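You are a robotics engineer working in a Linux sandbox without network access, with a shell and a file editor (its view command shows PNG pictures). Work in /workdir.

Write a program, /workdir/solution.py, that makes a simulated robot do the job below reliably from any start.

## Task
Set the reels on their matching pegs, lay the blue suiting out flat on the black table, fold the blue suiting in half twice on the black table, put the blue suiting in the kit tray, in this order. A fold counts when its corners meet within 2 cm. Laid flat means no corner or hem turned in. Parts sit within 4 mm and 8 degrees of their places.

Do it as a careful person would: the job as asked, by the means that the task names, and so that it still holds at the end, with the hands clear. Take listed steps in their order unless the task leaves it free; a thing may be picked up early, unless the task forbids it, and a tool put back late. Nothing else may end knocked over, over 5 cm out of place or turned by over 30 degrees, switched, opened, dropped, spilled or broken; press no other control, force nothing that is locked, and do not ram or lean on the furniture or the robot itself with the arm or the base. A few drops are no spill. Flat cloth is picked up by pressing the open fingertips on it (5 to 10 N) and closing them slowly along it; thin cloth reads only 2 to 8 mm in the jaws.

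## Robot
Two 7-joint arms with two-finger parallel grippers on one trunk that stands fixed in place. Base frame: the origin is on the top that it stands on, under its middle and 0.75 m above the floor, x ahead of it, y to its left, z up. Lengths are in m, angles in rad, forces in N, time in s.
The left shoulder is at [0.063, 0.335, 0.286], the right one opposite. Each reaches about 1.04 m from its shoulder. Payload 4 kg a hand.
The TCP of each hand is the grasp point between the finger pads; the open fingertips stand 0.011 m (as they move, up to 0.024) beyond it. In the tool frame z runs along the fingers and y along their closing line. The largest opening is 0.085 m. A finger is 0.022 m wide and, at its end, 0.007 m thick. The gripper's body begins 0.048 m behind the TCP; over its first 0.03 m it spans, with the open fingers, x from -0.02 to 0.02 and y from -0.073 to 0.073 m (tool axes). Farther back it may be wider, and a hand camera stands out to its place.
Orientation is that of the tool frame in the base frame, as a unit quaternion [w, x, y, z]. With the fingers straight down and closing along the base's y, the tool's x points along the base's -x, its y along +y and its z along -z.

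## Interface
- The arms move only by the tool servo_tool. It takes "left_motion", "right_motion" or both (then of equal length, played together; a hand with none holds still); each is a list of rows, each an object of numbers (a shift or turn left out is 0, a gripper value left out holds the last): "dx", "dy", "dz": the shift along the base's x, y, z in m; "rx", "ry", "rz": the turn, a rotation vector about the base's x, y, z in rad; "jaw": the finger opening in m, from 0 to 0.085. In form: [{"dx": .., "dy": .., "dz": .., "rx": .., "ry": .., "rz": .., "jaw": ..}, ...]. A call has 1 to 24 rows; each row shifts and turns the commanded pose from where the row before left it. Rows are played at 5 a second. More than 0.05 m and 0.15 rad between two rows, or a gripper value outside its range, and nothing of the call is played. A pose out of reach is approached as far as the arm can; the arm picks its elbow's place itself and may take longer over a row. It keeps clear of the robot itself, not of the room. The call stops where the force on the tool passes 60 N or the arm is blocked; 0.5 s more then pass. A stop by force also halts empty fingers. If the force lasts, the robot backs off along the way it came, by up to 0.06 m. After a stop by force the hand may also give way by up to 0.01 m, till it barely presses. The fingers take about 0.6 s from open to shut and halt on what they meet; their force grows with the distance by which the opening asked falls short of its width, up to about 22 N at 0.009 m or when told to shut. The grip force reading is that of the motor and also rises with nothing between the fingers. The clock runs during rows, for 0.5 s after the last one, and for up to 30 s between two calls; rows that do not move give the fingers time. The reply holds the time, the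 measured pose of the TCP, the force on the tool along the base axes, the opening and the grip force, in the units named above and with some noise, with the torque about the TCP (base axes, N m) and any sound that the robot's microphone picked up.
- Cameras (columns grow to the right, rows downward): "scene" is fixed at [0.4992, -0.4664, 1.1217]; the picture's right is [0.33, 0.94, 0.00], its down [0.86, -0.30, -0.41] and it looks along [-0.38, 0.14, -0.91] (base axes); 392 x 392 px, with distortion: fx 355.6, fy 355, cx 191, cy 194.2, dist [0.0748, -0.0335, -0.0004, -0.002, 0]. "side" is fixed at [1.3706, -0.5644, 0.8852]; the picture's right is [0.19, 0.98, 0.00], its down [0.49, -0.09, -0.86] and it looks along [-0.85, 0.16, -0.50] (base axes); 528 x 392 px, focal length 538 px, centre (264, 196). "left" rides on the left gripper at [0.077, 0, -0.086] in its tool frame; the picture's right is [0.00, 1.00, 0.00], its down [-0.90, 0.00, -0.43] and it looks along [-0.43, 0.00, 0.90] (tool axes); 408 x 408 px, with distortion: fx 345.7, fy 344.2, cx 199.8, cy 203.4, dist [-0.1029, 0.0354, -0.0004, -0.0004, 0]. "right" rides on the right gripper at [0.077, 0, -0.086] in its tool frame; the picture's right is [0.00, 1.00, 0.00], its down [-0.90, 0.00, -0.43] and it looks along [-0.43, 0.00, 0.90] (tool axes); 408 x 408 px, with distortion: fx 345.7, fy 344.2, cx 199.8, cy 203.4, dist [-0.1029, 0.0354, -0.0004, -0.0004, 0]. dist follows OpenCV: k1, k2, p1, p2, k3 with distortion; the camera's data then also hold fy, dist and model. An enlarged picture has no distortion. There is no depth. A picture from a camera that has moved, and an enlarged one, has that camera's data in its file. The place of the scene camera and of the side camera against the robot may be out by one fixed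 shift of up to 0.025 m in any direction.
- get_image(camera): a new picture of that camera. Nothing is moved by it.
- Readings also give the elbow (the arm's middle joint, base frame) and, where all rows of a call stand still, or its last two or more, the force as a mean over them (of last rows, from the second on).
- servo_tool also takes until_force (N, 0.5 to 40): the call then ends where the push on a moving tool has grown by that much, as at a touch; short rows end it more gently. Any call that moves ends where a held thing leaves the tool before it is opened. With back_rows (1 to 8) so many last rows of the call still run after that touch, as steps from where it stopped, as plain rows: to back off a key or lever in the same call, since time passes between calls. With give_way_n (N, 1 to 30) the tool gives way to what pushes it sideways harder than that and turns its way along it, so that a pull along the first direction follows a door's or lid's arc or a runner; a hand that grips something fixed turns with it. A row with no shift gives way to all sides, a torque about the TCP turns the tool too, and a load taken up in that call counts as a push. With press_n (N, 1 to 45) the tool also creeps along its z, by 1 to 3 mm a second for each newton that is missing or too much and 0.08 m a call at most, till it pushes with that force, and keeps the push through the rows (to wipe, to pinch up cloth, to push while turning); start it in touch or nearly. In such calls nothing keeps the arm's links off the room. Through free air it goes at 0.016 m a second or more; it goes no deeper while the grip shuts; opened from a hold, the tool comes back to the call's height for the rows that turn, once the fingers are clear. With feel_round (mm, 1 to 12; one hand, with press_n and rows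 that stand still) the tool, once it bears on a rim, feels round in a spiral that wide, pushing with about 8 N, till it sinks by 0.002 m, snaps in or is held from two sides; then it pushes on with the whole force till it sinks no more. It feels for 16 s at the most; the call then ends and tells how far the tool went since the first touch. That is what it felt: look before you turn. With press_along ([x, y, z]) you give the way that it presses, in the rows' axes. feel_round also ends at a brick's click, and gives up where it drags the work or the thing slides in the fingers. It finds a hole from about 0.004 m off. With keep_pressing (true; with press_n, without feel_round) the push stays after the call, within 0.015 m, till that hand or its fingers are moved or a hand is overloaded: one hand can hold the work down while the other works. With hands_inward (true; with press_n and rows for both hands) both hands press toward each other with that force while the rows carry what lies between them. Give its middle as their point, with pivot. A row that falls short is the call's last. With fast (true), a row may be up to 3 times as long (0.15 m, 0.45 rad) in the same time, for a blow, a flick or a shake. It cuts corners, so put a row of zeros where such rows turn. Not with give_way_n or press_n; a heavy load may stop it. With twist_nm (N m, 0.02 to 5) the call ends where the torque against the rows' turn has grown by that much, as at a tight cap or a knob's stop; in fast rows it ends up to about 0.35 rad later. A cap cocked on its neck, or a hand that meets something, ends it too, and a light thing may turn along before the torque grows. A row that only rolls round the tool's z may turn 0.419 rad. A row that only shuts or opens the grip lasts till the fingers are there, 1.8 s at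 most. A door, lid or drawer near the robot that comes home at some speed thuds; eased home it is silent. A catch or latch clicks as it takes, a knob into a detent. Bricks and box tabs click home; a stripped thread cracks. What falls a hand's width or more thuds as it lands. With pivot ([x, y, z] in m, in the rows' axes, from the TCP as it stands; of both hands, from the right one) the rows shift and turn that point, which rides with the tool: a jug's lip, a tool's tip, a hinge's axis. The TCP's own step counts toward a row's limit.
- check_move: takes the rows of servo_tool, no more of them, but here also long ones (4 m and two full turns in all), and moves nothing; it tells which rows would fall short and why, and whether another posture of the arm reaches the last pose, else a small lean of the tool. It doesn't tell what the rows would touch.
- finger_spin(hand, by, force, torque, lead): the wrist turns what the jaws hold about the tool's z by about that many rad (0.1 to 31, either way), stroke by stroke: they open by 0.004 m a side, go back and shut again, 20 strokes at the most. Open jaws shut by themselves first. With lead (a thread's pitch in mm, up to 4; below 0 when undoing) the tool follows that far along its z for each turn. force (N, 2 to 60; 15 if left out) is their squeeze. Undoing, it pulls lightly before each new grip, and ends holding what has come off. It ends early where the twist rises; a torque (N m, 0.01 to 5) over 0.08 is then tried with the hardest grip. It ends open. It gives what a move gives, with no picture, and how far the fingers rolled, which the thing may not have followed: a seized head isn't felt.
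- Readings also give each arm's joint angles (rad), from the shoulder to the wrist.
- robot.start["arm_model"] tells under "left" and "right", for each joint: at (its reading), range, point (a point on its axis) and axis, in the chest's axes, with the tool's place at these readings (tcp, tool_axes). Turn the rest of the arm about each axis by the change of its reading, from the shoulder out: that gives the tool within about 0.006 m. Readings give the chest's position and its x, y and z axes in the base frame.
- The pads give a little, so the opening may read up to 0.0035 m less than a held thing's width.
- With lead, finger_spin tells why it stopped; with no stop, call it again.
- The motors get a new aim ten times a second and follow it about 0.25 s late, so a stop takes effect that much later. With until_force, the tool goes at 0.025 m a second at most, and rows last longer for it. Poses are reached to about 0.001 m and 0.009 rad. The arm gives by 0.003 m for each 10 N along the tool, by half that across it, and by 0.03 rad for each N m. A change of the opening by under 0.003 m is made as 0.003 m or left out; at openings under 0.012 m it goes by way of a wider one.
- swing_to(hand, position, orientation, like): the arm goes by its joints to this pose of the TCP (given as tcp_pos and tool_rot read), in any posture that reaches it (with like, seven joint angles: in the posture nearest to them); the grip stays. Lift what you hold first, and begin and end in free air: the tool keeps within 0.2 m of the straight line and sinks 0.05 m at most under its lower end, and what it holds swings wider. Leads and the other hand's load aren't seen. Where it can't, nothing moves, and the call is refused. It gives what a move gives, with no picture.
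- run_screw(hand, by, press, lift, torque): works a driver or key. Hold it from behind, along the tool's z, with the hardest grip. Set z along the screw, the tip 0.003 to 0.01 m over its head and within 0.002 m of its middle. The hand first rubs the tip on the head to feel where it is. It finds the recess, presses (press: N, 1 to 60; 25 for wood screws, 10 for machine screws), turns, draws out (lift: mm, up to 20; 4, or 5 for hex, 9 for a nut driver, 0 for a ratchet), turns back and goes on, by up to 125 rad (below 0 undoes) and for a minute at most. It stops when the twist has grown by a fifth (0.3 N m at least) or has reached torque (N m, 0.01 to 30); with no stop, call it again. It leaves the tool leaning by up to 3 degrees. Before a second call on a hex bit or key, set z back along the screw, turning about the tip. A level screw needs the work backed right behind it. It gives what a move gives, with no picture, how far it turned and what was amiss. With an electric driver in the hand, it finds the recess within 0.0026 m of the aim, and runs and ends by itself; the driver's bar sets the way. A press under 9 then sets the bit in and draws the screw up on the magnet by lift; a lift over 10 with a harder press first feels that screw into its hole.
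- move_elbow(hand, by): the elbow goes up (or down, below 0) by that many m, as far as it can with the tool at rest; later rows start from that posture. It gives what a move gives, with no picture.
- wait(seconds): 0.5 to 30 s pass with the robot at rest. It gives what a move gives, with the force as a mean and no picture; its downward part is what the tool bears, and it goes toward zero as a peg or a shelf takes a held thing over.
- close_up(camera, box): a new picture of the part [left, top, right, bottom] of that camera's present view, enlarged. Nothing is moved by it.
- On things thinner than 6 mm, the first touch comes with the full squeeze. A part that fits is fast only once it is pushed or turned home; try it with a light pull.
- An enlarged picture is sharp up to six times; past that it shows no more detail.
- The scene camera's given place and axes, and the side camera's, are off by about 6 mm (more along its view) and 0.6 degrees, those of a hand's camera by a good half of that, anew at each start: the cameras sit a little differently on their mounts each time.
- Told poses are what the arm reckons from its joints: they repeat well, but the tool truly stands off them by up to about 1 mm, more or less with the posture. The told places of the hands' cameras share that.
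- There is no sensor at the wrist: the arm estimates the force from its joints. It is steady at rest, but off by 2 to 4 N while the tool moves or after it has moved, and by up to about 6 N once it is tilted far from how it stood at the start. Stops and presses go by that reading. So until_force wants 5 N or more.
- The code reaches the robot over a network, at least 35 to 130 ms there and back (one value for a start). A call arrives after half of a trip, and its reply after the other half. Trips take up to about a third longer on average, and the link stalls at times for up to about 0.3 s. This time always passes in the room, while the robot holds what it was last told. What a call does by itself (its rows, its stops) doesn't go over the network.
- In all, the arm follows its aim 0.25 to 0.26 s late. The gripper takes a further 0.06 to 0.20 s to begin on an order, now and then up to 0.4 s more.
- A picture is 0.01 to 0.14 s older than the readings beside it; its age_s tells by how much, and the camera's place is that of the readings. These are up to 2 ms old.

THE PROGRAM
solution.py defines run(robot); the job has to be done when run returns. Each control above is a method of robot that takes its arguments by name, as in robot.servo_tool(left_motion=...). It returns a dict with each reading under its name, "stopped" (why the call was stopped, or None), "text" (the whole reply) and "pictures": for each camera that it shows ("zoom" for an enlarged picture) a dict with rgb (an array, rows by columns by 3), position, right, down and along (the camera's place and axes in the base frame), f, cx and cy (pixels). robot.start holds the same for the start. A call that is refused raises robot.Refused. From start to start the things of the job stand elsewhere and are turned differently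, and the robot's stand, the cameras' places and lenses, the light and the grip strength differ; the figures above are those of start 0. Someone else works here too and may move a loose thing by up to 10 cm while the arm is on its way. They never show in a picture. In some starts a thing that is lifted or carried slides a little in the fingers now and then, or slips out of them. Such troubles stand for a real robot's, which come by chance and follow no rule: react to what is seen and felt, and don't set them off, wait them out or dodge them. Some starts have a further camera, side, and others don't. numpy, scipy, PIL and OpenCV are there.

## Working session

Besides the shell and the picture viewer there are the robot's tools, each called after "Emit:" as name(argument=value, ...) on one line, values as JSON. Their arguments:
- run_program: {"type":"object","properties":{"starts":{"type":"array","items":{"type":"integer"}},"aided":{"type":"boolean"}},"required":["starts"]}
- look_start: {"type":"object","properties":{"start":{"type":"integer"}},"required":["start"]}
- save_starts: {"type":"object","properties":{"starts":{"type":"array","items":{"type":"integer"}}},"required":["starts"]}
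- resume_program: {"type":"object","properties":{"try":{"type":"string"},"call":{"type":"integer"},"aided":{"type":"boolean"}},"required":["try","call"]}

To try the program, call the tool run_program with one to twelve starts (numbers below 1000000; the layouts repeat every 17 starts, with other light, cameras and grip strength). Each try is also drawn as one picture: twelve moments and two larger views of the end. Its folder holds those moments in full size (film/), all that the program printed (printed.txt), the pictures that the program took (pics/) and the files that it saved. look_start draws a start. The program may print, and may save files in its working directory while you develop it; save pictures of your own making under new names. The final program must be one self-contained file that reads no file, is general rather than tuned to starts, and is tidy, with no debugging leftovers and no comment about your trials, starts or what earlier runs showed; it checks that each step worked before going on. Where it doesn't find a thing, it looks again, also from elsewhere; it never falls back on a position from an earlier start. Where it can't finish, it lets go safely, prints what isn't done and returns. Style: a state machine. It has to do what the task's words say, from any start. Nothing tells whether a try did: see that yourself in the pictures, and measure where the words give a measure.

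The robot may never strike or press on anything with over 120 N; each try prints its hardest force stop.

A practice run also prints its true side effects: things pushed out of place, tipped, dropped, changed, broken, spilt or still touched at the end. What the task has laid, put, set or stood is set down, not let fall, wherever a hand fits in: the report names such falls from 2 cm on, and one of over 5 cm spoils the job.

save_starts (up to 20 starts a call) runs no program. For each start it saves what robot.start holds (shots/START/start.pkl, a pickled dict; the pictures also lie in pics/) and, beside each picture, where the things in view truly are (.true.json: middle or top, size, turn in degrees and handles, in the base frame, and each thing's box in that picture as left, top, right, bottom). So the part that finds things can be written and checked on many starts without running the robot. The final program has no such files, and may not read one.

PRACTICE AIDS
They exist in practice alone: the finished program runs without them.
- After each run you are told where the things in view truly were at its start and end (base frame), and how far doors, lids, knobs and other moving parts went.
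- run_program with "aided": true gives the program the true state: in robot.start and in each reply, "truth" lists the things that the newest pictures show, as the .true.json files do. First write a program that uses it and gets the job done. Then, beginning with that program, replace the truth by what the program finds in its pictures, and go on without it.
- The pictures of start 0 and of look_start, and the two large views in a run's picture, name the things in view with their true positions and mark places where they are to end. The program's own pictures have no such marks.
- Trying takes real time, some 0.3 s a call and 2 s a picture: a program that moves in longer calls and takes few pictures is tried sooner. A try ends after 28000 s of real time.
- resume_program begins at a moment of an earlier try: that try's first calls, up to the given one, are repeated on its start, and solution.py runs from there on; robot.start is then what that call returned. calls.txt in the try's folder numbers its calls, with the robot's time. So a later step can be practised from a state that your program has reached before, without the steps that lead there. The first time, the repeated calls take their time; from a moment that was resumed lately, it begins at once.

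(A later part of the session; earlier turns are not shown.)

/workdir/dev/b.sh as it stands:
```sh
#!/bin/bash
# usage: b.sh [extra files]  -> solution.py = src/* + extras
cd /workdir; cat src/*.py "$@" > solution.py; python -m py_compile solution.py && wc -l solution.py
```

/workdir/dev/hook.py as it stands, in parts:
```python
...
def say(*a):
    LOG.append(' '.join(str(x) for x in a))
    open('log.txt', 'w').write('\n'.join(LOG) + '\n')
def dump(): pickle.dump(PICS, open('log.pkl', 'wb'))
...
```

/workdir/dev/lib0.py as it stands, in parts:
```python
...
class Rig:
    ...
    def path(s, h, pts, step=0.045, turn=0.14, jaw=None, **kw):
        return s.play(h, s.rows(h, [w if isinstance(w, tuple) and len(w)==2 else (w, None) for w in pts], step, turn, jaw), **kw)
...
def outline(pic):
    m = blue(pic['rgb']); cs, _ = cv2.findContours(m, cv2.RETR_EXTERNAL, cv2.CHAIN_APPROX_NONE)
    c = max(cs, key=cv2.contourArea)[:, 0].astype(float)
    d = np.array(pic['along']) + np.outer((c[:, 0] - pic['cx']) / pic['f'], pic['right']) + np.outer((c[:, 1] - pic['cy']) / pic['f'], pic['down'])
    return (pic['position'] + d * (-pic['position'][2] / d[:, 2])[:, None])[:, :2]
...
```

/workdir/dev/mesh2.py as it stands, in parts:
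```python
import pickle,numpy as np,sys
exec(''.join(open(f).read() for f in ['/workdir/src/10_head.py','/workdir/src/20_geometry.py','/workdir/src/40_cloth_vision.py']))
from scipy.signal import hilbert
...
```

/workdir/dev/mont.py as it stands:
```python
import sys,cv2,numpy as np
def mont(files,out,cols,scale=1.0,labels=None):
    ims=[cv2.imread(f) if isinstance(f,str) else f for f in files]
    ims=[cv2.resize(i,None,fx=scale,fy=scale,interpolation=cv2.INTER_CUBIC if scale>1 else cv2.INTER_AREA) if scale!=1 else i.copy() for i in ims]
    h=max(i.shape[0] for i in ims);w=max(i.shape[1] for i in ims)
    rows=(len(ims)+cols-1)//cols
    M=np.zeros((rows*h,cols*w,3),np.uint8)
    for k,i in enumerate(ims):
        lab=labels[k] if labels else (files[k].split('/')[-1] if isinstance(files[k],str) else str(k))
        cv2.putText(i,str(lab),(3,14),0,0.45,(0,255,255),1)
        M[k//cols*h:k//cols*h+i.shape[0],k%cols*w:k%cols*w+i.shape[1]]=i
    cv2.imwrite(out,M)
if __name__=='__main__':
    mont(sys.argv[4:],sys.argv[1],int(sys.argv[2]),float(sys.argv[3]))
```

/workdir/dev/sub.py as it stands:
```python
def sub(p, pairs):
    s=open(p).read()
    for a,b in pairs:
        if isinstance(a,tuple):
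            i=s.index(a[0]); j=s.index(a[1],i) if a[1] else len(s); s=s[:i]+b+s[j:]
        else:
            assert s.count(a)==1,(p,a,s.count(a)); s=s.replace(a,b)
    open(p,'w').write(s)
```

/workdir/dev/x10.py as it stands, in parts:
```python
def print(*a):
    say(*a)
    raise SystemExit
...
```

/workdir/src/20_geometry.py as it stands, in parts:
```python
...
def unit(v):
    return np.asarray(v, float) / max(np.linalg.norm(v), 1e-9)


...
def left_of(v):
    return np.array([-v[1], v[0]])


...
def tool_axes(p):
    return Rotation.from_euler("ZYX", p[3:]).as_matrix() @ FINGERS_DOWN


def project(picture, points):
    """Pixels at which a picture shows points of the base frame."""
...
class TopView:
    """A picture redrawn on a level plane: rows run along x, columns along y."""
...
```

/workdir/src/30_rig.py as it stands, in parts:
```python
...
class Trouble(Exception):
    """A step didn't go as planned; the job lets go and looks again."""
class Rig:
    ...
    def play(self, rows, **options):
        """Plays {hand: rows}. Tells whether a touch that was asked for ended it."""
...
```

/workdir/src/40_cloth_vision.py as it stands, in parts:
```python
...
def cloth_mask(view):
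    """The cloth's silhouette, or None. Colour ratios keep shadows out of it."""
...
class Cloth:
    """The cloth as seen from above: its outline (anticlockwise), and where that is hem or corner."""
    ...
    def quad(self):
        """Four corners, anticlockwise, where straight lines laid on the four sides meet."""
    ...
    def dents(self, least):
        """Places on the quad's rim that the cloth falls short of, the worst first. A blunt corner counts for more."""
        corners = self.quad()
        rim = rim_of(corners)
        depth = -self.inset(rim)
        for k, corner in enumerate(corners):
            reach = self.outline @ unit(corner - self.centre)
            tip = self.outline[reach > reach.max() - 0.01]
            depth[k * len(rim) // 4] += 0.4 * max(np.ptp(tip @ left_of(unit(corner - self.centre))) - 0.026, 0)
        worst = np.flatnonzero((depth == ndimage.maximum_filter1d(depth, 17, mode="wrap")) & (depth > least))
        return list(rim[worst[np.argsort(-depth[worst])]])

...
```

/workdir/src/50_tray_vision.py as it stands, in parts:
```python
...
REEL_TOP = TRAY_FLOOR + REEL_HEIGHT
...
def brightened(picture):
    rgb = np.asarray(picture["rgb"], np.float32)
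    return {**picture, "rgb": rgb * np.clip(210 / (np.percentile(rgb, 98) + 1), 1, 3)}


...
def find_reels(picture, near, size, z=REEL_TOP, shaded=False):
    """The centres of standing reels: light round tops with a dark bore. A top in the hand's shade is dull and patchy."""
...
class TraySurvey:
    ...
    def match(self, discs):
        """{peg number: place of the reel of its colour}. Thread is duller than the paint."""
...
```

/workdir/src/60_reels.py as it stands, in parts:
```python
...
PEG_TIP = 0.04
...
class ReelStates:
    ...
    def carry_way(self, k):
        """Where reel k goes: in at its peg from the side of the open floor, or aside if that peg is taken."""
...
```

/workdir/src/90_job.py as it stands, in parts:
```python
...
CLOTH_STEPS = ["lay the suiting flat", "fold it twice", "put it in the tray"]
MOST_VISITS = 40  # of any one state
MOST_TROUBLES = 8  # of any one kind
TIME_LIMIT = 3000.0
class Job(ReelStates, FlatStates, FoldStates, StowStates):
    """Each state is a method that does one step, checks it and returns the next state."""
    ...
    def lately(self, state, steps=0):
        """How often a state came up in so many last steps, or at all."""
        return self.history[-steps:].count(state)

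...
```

View /workdir/view/a.png

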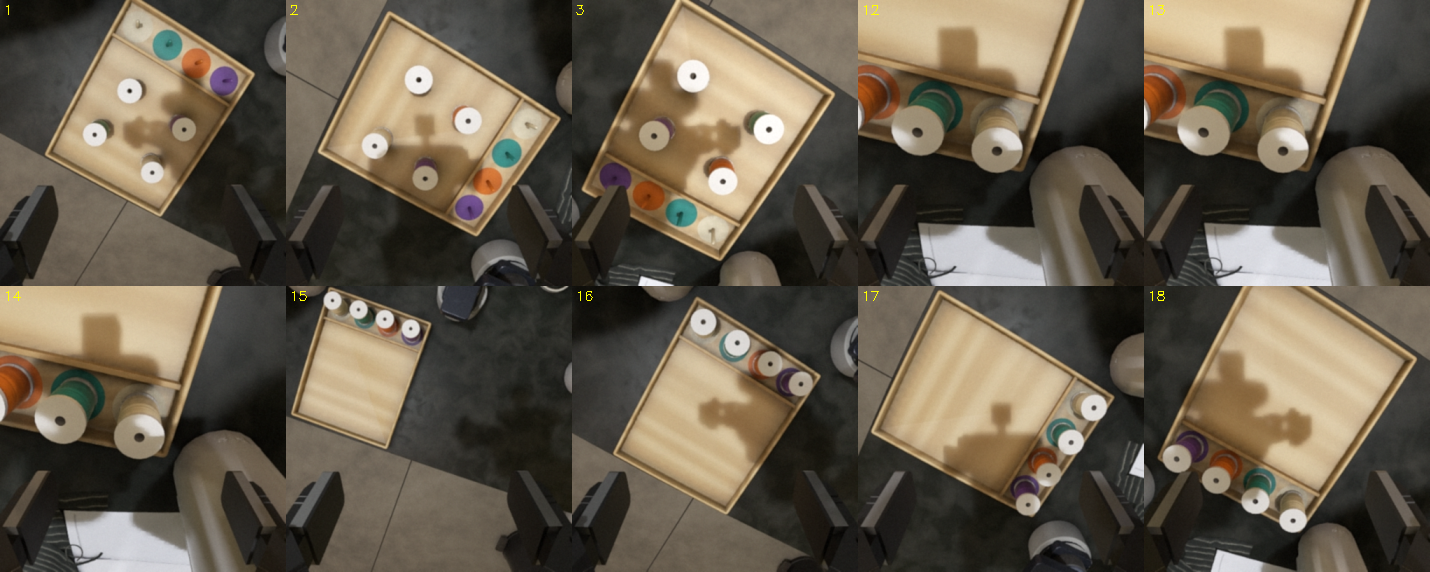

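```bash
cd /workdir; cat > dev/fc.py <<'E'
# worst corners at FLAT
import sys,pickle,glob,re
sys.path.insert(0,'/workdir/dev')
from mont import mont
exec(''.join(open(f).read() for f in sorted(glob.glob('/workdir/src/*.py'))))
items=[]
for run in sys.argv[1:]:
  for r in sorted(glob.glob('/workdir/runs/%s_*'%run)):
    T=open(r+'/log.txt').read().split('\n'); L=None
    for i,l in enumerate(T):
        if l.strip()!='FLAT': continue
        m=re.match(r'look (\d+) open (\S+) top (\S+) (.*)',[x for x in T[:i] if x.startswith('look')][-1])
        L=L or pickle.load(open(r+'/log.pkl','rb')); e=L[int(m.group(1))]
        C=np.array(eval(m.group(4)))/1000
        v=TopView(e['pic'],e['cloth']['centre'],0.56); c=Cloth(v,cloth_mask(v)); q=c.quad()
        C=C[[np.linalg.norm(C[:,:2]-p,axis=1).argmin() for p in q]]
        off=(q-C[:,:2]).mean(0)
        for k in range(4):
            out=unit(q[k]-c.centre); inset=(q[k]-C[k,:2]-off)@out
            items.append((inset+C[k,2]*0.7,inset,C[k,2],-c.inset([q[k]])[0],r[-12:-9]+r[-4:],e['pic'],q[k],m.group(2)))
items.sort(key=lambda t:-t[0]); print(len(items)//4,'flats')
ims=[];lab=[]
for s,inset,z,d,name,p,q,op in items[:20]:
    v=TopView(p,q,0.09,0,0.00035)
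    ims.append(np.ascontiguousarray((255*(np.clip(v.rgb/np.percentile(v.rgb,99),0,1))**0.8).astype(np.uint8)[...,::-1])); lab.append('%s in%d z%d d%d %s'%(name,inset*1000,z*1000,d*1000,op))
mont(ims,'/workdir/view/a.png',5,1.0,lab)
print(np.percentile([t[3] for t in items],[10,50,75,90,95]))
E
python dev/fc.py 064 066 067
```

```text
38 flats
[-0.00021422  0.00322313  0.00534192  0.00741104  0.00889736]
```

View /workdir/view/a.png

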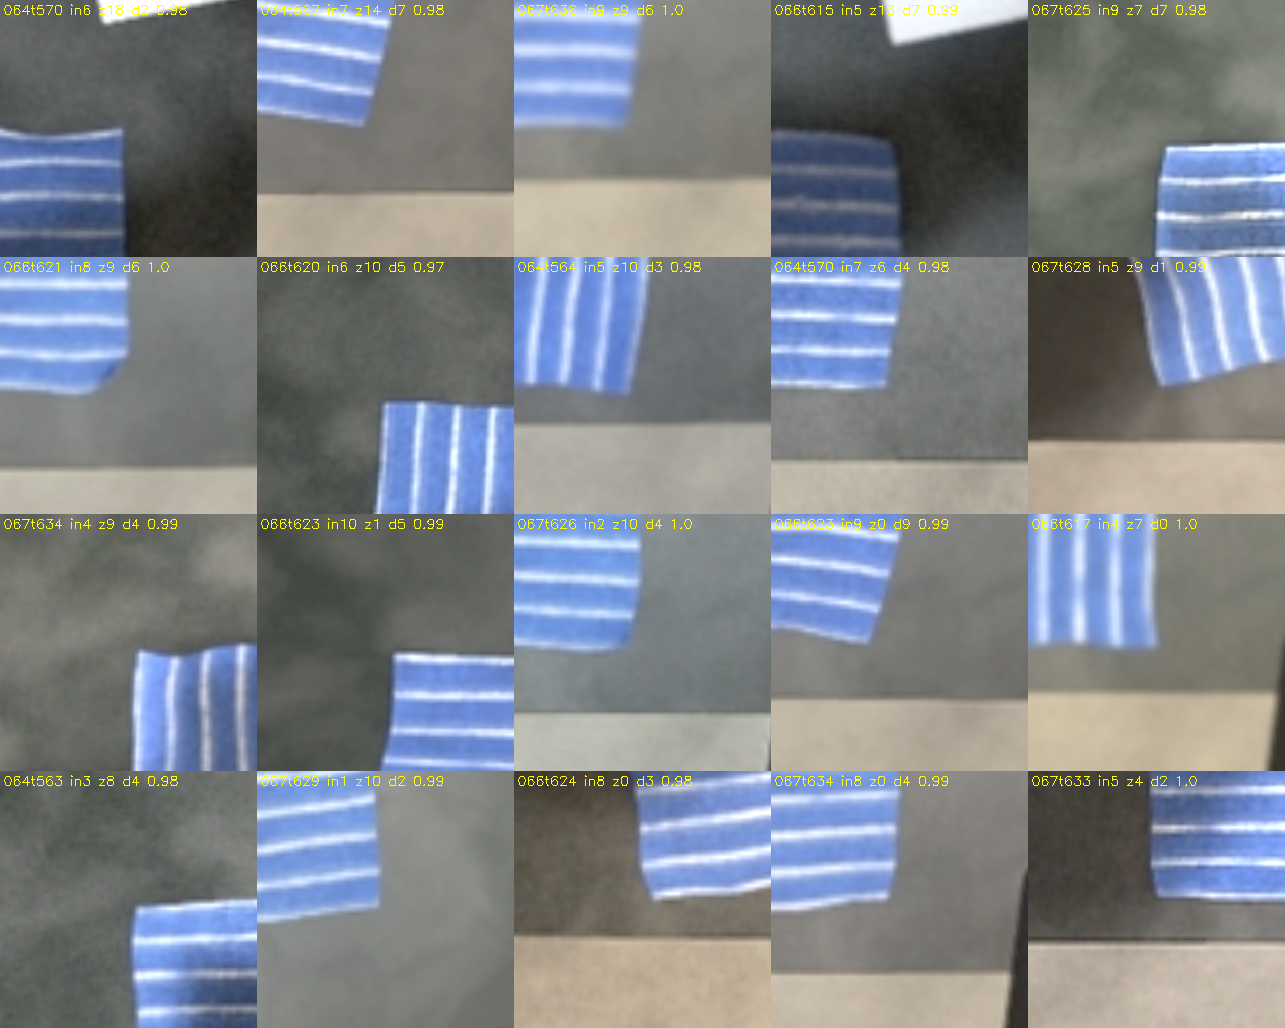

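```bash
cd /workdir; python - <<'E'
import re
s=open('/workdir/dev/fc.py').read()
s=s.replace("items.append((inset+C[k,2]*0.7,inset,C[k,2],-c.inset([q[k]])[0],","reach=c.outline@out; w=np.ptp(c.outline[reach>reach.max()-0.008]@left_of(out)); items.append((w,inset,C[k,2],w,")
s=s.replace("items[:20]","items[:15]")
open('/workdir/dev/fc2.py','w').write(s)
E
python dev/fc2.py 059 062 064 066 067
```

```text
65 flats
[0.01562379 0.01842295 0.02041218 0.02249949 0.02287959]
```

View /workdir/view/a.png

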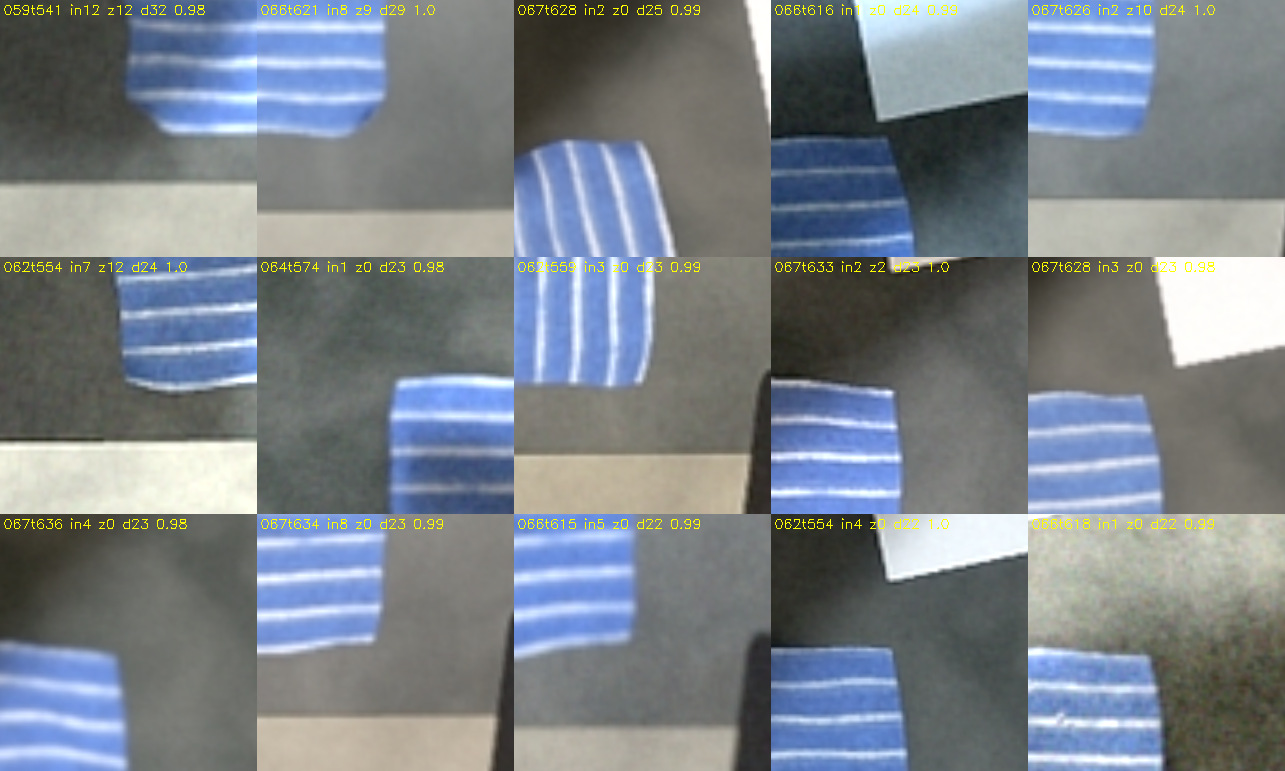

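```bash
cd /workdir; python - <<'E'
import sys
sys.path.insert(0,'/workdir/dev')
from sub import sub
sub('/workdir/src/40_cloth_vision.py',[
('reach > reach.max() - 0.01]','reach > reach.max() - 0.008]'),
('+= 0.4 * max(np.ptp(tip @ left_of(unit(corner - self.centre))) - 0.026, 0)','+= 3 * max(np.ptp(tip @ left_of(unit(corner - self.centre))) - 0.025, 0)'),
])
sub('/workdir/src/90_job.py',[('MOST_VISITS = 40 ','MOST_VISITS = 100 '),('MOST_TROUBLES = 8 ','MOST_TROUBLES = 12 ')])
E
cat > dev/x5.py <<'E'
import random
_set_reel = Job.set_reel
def set_reel(self):
    if self.lately('set_reel') in (1, 3, 5):
        rig = self.rig
        k, grip, foot, low = self.held
        way = self.carry_way(k)[0]
        rnd = random.Random(int(way[0][0] * 1e6))
        height = (PEG_TIP if low else REEL_TOP) + 0.008
        rows = rig.rows({'left': [np.r_[np.r_[p, height] - tool_axes(grip) @ foot, grip[3:]] for p in way]}, 0.025, 0.145, None)['left']
        n = rnd.randrange(1, len(rows))
        for r in rows[n:]: r['jaw'] = 0.042
        say('DROP', k, n, len(rows), low)
        rig.play({'left': rows[:n + 2]})
        raise Trouble('dropped')
    return _set_reel(self)
Job.set_reel = set_reel
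Job.judge_spread = lambda self: None
def run(robot):
    global TIME_LIMIT, MOST_TROUBLES
    TIME_LIMIT = 220; MOST_TROUBLES = 4
    job = Job(robot)
    try: job.run()
    finally:
        say(dict(Counter(job.history)), job.rig.now['time'])
        dump()
E
bash dev/b.sh dev/hook.py dev/x5.py
```

```text
1835 solution.py
```

Emit:
run_program(starts=[1,2,3,4,5,6], aided=true)

```text
start 1: the program ran to its end; ended at 133 s after 76 calls; force stops 0; side effects: none; picture: runs/068_start1/film.png
truly, at the start (base frame, m): kit tray middle [0.199, -0.074, 0.02], turned 3.0 degrees; cream thread reel middle [0.252, -0.142, 0.031], turned 3.0 degrees; teal thread reel middle [0.147, -0.139, 0.031], turned 3.0 degrees; orange thread reel middle [0.156, -0.056, 0.031], turned 3.0 degrees; purple thread reel middle [0.254, -0.06, 0.031], turned 3.0 degrees; blue suiting middle [0.022, -0.807, 0.014], its own corners [[-0.07, -0.821, 0.0], [-0.02, -0.708, 0.0], [-0.008, -0.748, 0.003], [0.1, -0.916, 0.0]], 28% lying open; black table top [-0.057, -0.128, 0.0], turned 90.0 degrees; kit tray top [0.2, -0.105, 0.005], turned 3.0 degrees
truly, at the end (base frame, m): kit tray middle [0.199, -0.074, 0.02], turned 3.0 degrees; cream thread reel middle [0.252, -0.142, 0.031], turned 3.0 degrees; teal thread reel middle [0.147, -0.139, 0.031], turned 3.0 degrees; orange thread reel middle [0.254, 0.048, 0.032], turned -16.0 degrees; purple thread reel middle [0.254, -0.06, 0.031], turned 3.0 degrees; blue suiting middle [0.022, -0.807, 0.014], its own corners [[-0.07, -0.821, 0.0], [-0.02, -0.708, 0.0], [-0.008, -0.748, 0.003], [0.1, -0.916, 0.0]], 28% lying open; black table top [-0.057, -0.128, 0.0], turned 90.0 degrees; kit tray top [0.2, -0.105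, 0.005], turned 3.0 degrees; narrow cloth offcut middle [-0.065, -0.171, 0.001], its own corners [[0.005, -0.225, 0.001], [-0.049, -0.122, 0.002], [-0.132, -0.151, 0.0], [-0.134, -0.205, 0.012]], 100% lying open; frayed cloth sliver middle [-0.11, -0.218, 0.007], its own corners [[-0.097, -0.231, 0.001], [-0.116, -0.2, 0.011], [-0.118, -0.205, 0.011], [-0.106, -0.229, 0.004]], 100% lying open; large cloth offcut middle [-0.165, -0.123, 0.004], its own corners [[-0.119, -0.205, 0.011], [-0.08, -0.1, 0.003], [-0.233, -0.014, 0.002], [-0.242, -0.16, 0.001]], 100% lying open
set_reel: dropped
take_reel: the reel isn't where it was
set_reel: the reel has slid in the fingers
stand_reel_up: a reel is missing
stand_reel_up: a reel is missing
stand_reel_up: a reel is missing
stand_reel_up: a reel is missing
not done: set the reels on their pegs; lay the suiting flat; fold it twice; put it in the tray

start 2: the program ran to its end; ended at 177 s after 115 calls; force stops 0; side effects: none; picture: runs/068_start2/film.png
truly, at the start (base frame, m): kit tray middle [0.221, -0.154, 0.02], turned 89.0 degrees; cream thread reel middle [0.292, -0.105, 0.031], turned 89.0 degrees; teal thread reel middle [0.283, -0.21, 0.031], turned 89.0 degrees; orange thread reel middle [0.201, -0.196, 0.031], turned 89.0 degrees; purple thread reel middle [0.21, -0.098, 0.031], turned 89.0 degrees; blue suiting middle [0.09, -0.758, 0.013], its own corners [[0.03, -0.821, 0.004], [0.01, -0.695, 0.014], [0.05, -0.722, 0.02], [0.215, -0.829, 0.0]], 32% lying open; black table top [-0.057, -0.129, 0.0], turned 90.0 degrees; kit tray top [0.252, -0.155, 0.005], turned 89.0 degrees
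truly, at the end (base frame, m): kit tray middle [0.221, -0.154, 0.02], turned 89.0 degrees; cream thread reel middle [0.108, -0.235, 0.031], turned 89.0 degrees; teal thread reel middle [0.11, -0.18, 0.031], turned 89.0 degrees; orange thread reel middle [0.11, -0.125, 0.031], turned 89.0 degrees; purple thread reel middle [0.11, -0.07, 0.031], turned 89.0 degrees; blue suiting middle [0.09, -0.758, 0.013], its own corners [[0.03, -0.821, 0.004], [0.01, -0.695, 0.014], [0.05, -0.722, 0.02], [0.215, -0.829, 0.0]], 32% lying open; black table top [-0.057, -0.129, 0.0], turned 90.0 degrees; kit tray top [0.252, -0.154, 0.005], turned 89.0 degrees; narrow cloth offcut middle [-0.065, -0.171, 0.001], its own corners [[0.006, -0.225, 0.001], [-0.049, -0.122, 0.002], [-0.132, -0.151, 0.0], [-0.134, -0.205, 0.012]], 100% lying open; frayed cloth sliver middle [-0.109, -0.218, 0.007], its own corners [[-0.097, -0.231, 0.001], [-0.116, -0.2, 0.011], [-0.118, -0.205, 0.011], [-0.106, -0.229, 0.004]], 100% lying open; small card sheet middle [-0.107, -0.345, 0.0], its own corners [[0.025, -0.47, 0.0], [-0.034, -0.179, 0.0], [-0.24, -0.221, 0.001], [-0.18, -0.512, 0.0]], 100% lying open; large cloth offcut middle [-0.165, -0.124, 0.004], its own corners [[-0.119, -0.205, 0.011], [-0.08, -0.1, 0.003], [-0.233, -0.014, 0.002], [-0.242, -0.16, 0.001]], 100% lying open
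set_reel: dropped
set_reel: dropped
set_reel: dropped
not done: lay the suiting flat; fold it twice; put it in the tray

start 3: the program ran to its end; ended at 122 s after 77 calls; force stops 0; side effects: none; picture: runs/068_start3/film.png
truly, at the start (base frame, m): kit tray middle [0.226, -0.1, 0.02], turned 172.0 degrees; cream thread reel middle [0.186, -0.024, 0.031], turned 172.0 degrees; teal thread reel middle [0.289, -0.047, 0.031], turned 172.0 degrees; orange thread reel middle [0.264, -0.126, 0.031], turned 172.0 degrees; purple thread reel middle [0.168, -0.104, 0.031], turned 172.0 degrees; blue suiting middle [0.095, -0.826, 0.014], its own corners [[0.005, -0.848, 0.002], [0.021, -0.738, 0.0], [0.055, -0.762, 0.001], [0.211, -0.891, 0.0]], 29% lying open; black table top [-0.057, -0.128, 0.0], turned 90.0 degrees; kit tray top [0.23, -0.07, 0.005], turned 172.0 degrees
truly, at the end (base frame, m): kit tray middle [0.226, -0.1, 0.02], turned 172.0 degrees; cream thread reel middle [0.186, -0.024, 0.031], turned 172.0 degrees; teal thread reel middle [0.289, -0.047, 0.031], turned 172.0 degrees; orange thread reel middle [0.183, -0.207, 0.031], turned 171.0 degrees; purple thread reel middle [0.157, -0.184, 0.031], turned -160.0 degrees; blue suiting middle [0.095, -0.826, 0.014], its own corners [[0.005, -0.848, 0.002], [0.021, -0.738, 0.0], [0.055, -0.762, 0.001], [0.211, -0.891, 0.0]], 29% lying open; black table top [-0.057, -0.128, 0.0], turned 90.0 degrees; kit tray top [0.23, -0.07, 0.005], turned 172.0 degrees; narrow cloth offcut middle [-0.065, -0.171, 0.001], its own corners [[0.005, -0.225, 0.001], [-0.049, -0.122, 0.002], [-0.132, -0.151, 0.0], [-0.134, -0.205, 0.012]], 100% lying open
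set_reel: dropped
set_reel: dropped
stand_reel_up: a reel is missing
stand_reel_up: a reel is missing
stand_reel_up: a reel is missing
stand_reel_up: a reel is missing
not done: set the reels on their pegs; lay the suiting flat; fold it twice; put it in the tray

start 4: the program ran to its end; ended at 125 s after 77 calls; force stops 0; side effects: none; picture: runs/068_start4/film.png
truly, at the start (base frame, m): kit tray middle [0.22, -0.071, 0.02], turned -2.0 degrees; cream thread reel middle [0.268, -0.142, 0.031], turned -2.0 degrees; teal thread reel middle [0.163, -0.131, 0.031], turned -2.0 degrees; orange thread reel middle [0.179, -0.049, 0.031], turned -2.0 degrees; purple thread reel middle [0.276, -0.06, 0.031], turned -2.0 degrees; blue suiting middle [0.092, -0.765, 0.012], its own corners [[0.01, -0.77, 0.0], [0.044, -0.674, 0.0], [0.104, -0.668, 0.036], [0.184, -0.881, 0.0]], 37% lying open; black table top [-0.057, -0.128, 0.0], turned 90.0 degrees; kit tray top [0.219, -0.101, 0.005], turned -2.0 degrees
truly, at the end (base frame, m): kit tray middle [0.22, -0.071, 0.02], turned -2.0 degrees; cream thread reel middle [0.268, -0.142, 0.031], turned -2.0 degrees; teal thread reel middle [0.163, -0.131, 0.031], turned -2.0 degrees; orange thread reel middle [0.252, 0.04, 0.031], turned -2.0 degrees; purple thread reel middle [0.308, 0.019, 0.041], turned -3.0 degrees; blue suiting middle [0.092, -0.765, 0.012], its own corners [[0.01, -0.77, 0.0], [0.044, -0.674, 0.0], [0.104, -0.668, 0.036], [0.184, -0.881, 0.0]], 37% lying open; black table top [-0.057, -0.128, 0.0], turned 90.0 degrees; kit tray top [0.219, -0.101, 0.005], turned -2.0 degrees; narrow cloth offcut middle [-0.065, -0.171, 0.001], its own corners [[0.005, -0.225,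 0.001], [-0.049, -0.122, 0.002], [-0.132, -0.151, 0.0], [-0.134, -0.205, 0.012]], 100% lying open
set_reel: dropped
set_reel: dropped
stand_reel_up: a reel is missing
stand_reel_up: a reel is missing
stand_reel_up: a reel is missing
stand_reel_up: a reel is missing
not done: set the reels on their pegs; lay the suiting flat; fold it twice; put it in the tray

start 5: the program ran to its end; ended at 167 s after 112 calls; force stops 0; side effects: none; picture: runs/068_start5/film.png
truly, at the start (base frame, m): kit tray middle [0.237, -0.074, 0.02], turned 9.0 degrees; cream thread reel middle [0.297, -0.135, 0.031], turned 9.0 degrees; teal thread reel middle [0.193, -0.144, 0.031], turned 9.0 degrees; orange thread reel middle [0.192, -0.061, 0.031], turned 9.0 degrees; purple thread reel middle [0.29, -0.053, 0.031], turned 9.0 degrees; blue suiting middle [0.078, -0.795, 0.015], its own corners [[-0.015, -0.844, 0.019], [0.003, -0.724, 0.018], [0.042, -0.719, 0.0], [0.184, -0.871, 0.0]], 29% lying open; black table top [-0.057, -0.128, 0.0], turned 90.0 degrees; kit tray top [0.242, -0.104, 0.005], turned 9.0 degrees
truly, at the end (base frame, m): kit tray middle [0.237, -0.074, 0.02], turned 9.0 degrees; cream thread reel middle [0.138, 0.024, 0.031], turned 9.0 degrees; teal thread reel middle [0.192, 0.033, 0.031], turned 10.0 degrees; orange thread reel middle [0.246, 0.041, 0.031], turned 9.0 degrees; purple thread reel middle [0.3, 0.051, 0.031], turned 9.0 degrees; blue suiting middle [0.078, -0.795, 0.015], its own corners [[-0.015, -0.844, 0.019], [0.003, -0.724, 0.018], [0.042, -0.719, 0.0], [0.184, -0.871, 0.0]], 29% lying open; black table top [-0.057, -0.128, 0.0], turned 90.0 degrees; kit tray top [0.242, -0.104, 0.005], turned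 9.0 degrees; narrow cloth offcut middle [-0.065, -0.171, 0.001], its own corners [[0.005, -0.225, 0.001], [-0.049, -0.122, 0.002], [-0.132, -0.151, 0.0], [-0.134, -0.205, 0.012]], 100% lying open
set_reel: dropped
set_reel: dropped
set_reel: dropped
not done: lay the suiting flat; fold it twice; put it in the tray

start 6: the program ran to its end; ended at 182 s after 104 calls; force stops 0; side effects: none; picture: runs/068_start6/film.png
truly, at the start (base frame, m): kit tray middle [0.183, -0.093, 0.02], turned 179.0 degrees; cream thread reel middle [0.134, -0.022, 0.031], turned 179.0 degrees; teal thread reel middle [0.239, -0.032, 0.031], turned 179.0 degrees; orange thread reel middle [0.224, -0.114, 0.031], turned 179.0 degrees; purple thread reel middle [0.126, -0.104, 0.031], turned 179.0 degrees; blue suiting middle [0.062, -0.809, 0.013], its own corners [[-0.023, -0.846, 0.0], [0.011, -0.722, 0.0], [0.031, -0.721, 0.002], [0.159, -0.913, 0.0]], 33% lying open; black table top [-0.057, -0.228, 0.0], turned 90.0 degrees; kit tray top [0.183, -0.063, 0.005], turned 179.0 degrees
truly, at the end (base frame, m): kit tray middle [0.183, -0.093, 0.02], turned 179.0 degrees; cream thread reel middle [0.262, -0.206, 0.031], turned 178.0 degrees; teal thread reel middle [0.207, -0.206, 0.031], turned 179.0 degrees; orange thread reel middle [0.151, -0.129, 0.031], turned -160.0 degrees; purple thread reel middle [0.126, -0.104, 0.031], turned 179.0 degrees; blue suiting middle [0.062, -0.809, 0.013], its own corners [[-0.023, -0.846, 0.0], [0.011, -0.722, 0.0], [0.031, -0.721, 0.002], [0.159, -0.913, 0.0]], 33% lying open; black table top [-0.057, -0.228, 0.0], turned 90.0 degrees; kit tray top [0.183, -0.063, 0.005], turned 179.0 degrees; narrow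 cloth offcut middle [-0.065, -0.271, 0.001], its own corners [[0.005, -0.325, 0.001], [-0.049, -0.222, 0.002], [-0.132, -0.251, 0.0], [-0.134, -0.305, 0.012]], 100% lying open; large cloth offcut middle [-0.165, -0.223, 0.004], its own corners [[-0.119, -0.305, 0.011], [-0.08, -0.2, 0.003], [-0.233, -0.114, 0.002], [-0.242, -0.26, 0.001]], 100% lying open; narrow tape roll middle [-0.127, 0.077, 0.004], turned 28.0 degrees; long strap blank middle [-0.224, -0.103, 0.0], its own corners [[-0.066, -0.06, 0.0], [-0.081, -0.024, 0.0], [-0.382, -0.146, 0.0], [-0.368, -0.182, 0.0]], 100% lying open; long tape liner middle [-0.227, -0.104, 0.002], its own corners [[-0.082, -0.054, 0.001], [-0.088, -0.039, 0.001], [-0.373, -0.154, 0.001], [-0.367, -0.17, 0.001]], 100% lying open; square cloth offcut middle [-0.251, -0.174, 0.002], its own corners [[-0.208, -0.207, 0.002], [-0.231, -0.124, 0.001], [-0.305, -0.156, 0.001], [-0.285, -0.223, 0.002]], 100% lying open; small card sheet middle [-0.107, -0.445, 0.0], its own corners [[0.025, -0.57, 0.0], [-0.034, -0.279, 0.0], [-0.24, -0.321, 0.001], [-0.18, -0.612, 0.0]], 100% lying open; short tape liner middle [-0.213, 0.081, 0.002], its own corners [[-0.21, -0.023, 0.001], [-0.207, 0.185, 0.002], [-0.217, 0.185, 0.002], [-0.22, -0.023, 0.001]], 100% lying open
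set_reel: dropped
set_reel: dropped
take_reel: the reel isn't where it was
take_reel: the reel isn't where it was
take_reel: the reel isn't where it was
take_reel: the reel isn't where it was
not done: set the reels on their pegs; lay the suiting flat; fold it twice; put it in the tray
```

```bash
cd /workdir; cat > /tmp/d.py <<'E'
import sys,pickle,glob,re
sys.path.insert(0,'/workdir/dev')
from mont import mont
src=''.join(open(f).read() for f in sorted(glob.glob('/workdir/src/*.py')))
exec(src)
ims=[];lab=[]
for s in (1,3,4,6):
    r='/workdir/runs/068_start%d'%s
    L=pickle.load(open(r+'/log.pkl','rb'))
    print(s,open(r+'/log.txt').read()[:900])
    for e in L[-4:]:
        p=brightened(e['pic']); im=np.clip(p['rgb'],0,255).astype(np.uint8)[...,::-1].copy()
        for c in find_reels(p,[0.22,-0.08],0.56): cv2.circle(im,tuple(int(a) for a in project(p,[*c,REEL_TOP])),6,(255,0,255),1)
        ims.append(im); lab.append(str(s))
mont(ims,'/workdir/view/a.png',4,0.85,lab)
E
python /tmp/d.py
```

```text
1 DROP 1 6 8 True
set_reel: dropped 25.4
   T trouble [[-70, -821, 0], [-20, -708, 0], [-8, -748, 3], [100, -916, 0]] open 0.28 top 0.052 
take_reel: the reel isn't where it was 50.2
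   T trouble [[-70, -821, 0], [-20, -708, 0], [-8, -748, 3], [100, -916, 0]] open 0.28 top 0.052 
set_reel: the reel has slid in the fingers 76.6
   T trouble [[-70, -821, 0], [-20, -708, 0], [-8, -748, 3], [100, -916, 0]] open 0.28 top 0.052 
stand_reel_up: a reel is missing 92.4
   T trouble [[-70, -821, 0], [-20, -708, 0], [-8, -748, 3], [100, -916, 0]] open 0.28 top 0.052 
stand_reel_up: a reel is missing 104.2
   T trouble [[-70, -821, 0], [-20, -708, 0], [-8, -748, 3], [100, -916, 0]] open 0.28 top 0.052 
stand_reel_up: a reel is missing 116.7
   T trouble [[-70, -821, 0], [-20, -708, 0], [-8, -748, 3], [100, -916, 0]] open 0.28 top 0.052 
stand_reel_up: a reel is missing 129.0
   T trouble [[-70, -821, 
3 DROP 1 3 8 True
set_reel: dropped 23.7
   T trouble [[5, -848, 2], [21, -738, 0], [55, -762, 1], [211, -891, 0]] open 0.29 top 0.047 
in hand 1 [[0.8, -1.2]] disc [-0.4, 0.3] gap 0.0337 t 53.1
DROP 0 6 7 True
set_reel: dropped 66.6
   T trouble [[5, -848, 2], [21, -738, 0], [55, -762, 1], [211, -891, 0]] open 0.29 top 0.047 
stand_reel_up: a reel is missing 81.9
   T trouble [[5, -848, 2], [21, -738, 0], [55, -762, 1], [211, -891, 0]] open 0.29 top 0.047 
stand_reel_up: a reel is missing 93.7
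   T trouble [[5, -848, 2], [21, -738, 0], [55, -762, 1], [211, -891, 0]] open 0.29 top 0.047 
stand_reel_up: a reel is missing 105.8
   T trouble [[5, -848, 2], [21, -738, 0], [55, -762, 1], [211, -891, 0]] open 0.29 top 0.047 
stand_reel_up: a reel is missing 118.1
   T trouble [[5, -848, 2], [21, -738, 0], [55, -762, 1], [211, -891, 0]] open 0.29 top 0.047 
{'locate_tray': 1, 'survey_tray': 6, 't
4 DROP 1 1 8 True
set_reel: dropped 23.5
   T trouble [[10, -770, 0], [44, -674, 0], [104, -668, 36], [184, -881, 0]] open 0.37 top 0.042 
in hand 1 [[-0.2, 0.1]] disc [-1.2, 0.1] gap 0.0341 t 56.5
DROP 0 5 7 True
set_reel: dropped 69.2
   T trouble [[10, -770, 0], [44, -674, 0], [104, -668, 36], [184, -881, 0]] open 0.37 top 0.042 
stand_reel_up: a reel is missing 85.1
   T trouble [[10, -770, 0], [44, -674, 0], [104, -668, 36], [184, -881, 0]] open 0.37 top 0.042 
stand_reel_up: a reel is missing 97.4
   T trouble [[10, -770, 0], [44, -674, 0], [104, -668, 36], [184, -881, 0]] open 0.37 top 0.042 
stand_reel_up: a reel is missing 109.0
   T trouble [[10, -770, 0], [44, -674, 0], [104, -668, 36], [184, -881, 0]] open 0.37 top 0.042 
stand_reel_up: a reel is missing 121.0
   T trouble [[10, -770, 0], [44, -674, 0], [104, -668, 36], [184, -881, 0]] open 0.37 top 0.042 
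{'locate_tray': 1, 's
6 DROP 1 7 8 True
set_reel: dropped 24.8
   T trouble [[-23, -846, 0], [11, -722, 0], [31, -721, 2], [159, -913, 0]] open 0.33 top 0.052 
in hand 2 [[0.2, -0.6]] disc [0.8, 0.1] gap 0.0335 t 58.5
DROP 3 5 12 True
set_reel: dropped 73.3
   T trouble [[-23, -846, 0], [11, -722, 0], [31, -721, 2], [159, -913, 0]] open 0.33 top 0.052 
in hand 3 [[0.2, -0.5]] disc [0.0, 0.8] gap 0.0335 t 107.2
take_reel: the reel isn't where it was 114.5
   T trouble [[-23, -846, 0], [11, -722, 0], [31, -721, 2], [159, -913, 0]] open 0.33 top 0.052 
take_reel: the reel isn't where it was 136.8
   T trouble [[-23, -846, 0], [11, -722, 0], [31, -721, 2], [159, -913, 0]] open 0.33 top 0.052 
take_reel: the reel isn't where it was 159.1
   T trouble [[-23, -846, 0], [11, -722, 0], [31, -721, 2], [159, -913, 0]] open 0.33 top 0.052 
take_reel: the reel isn't where it was 181.0
   T trouble [[-23, -846, 0], [11, -722
```

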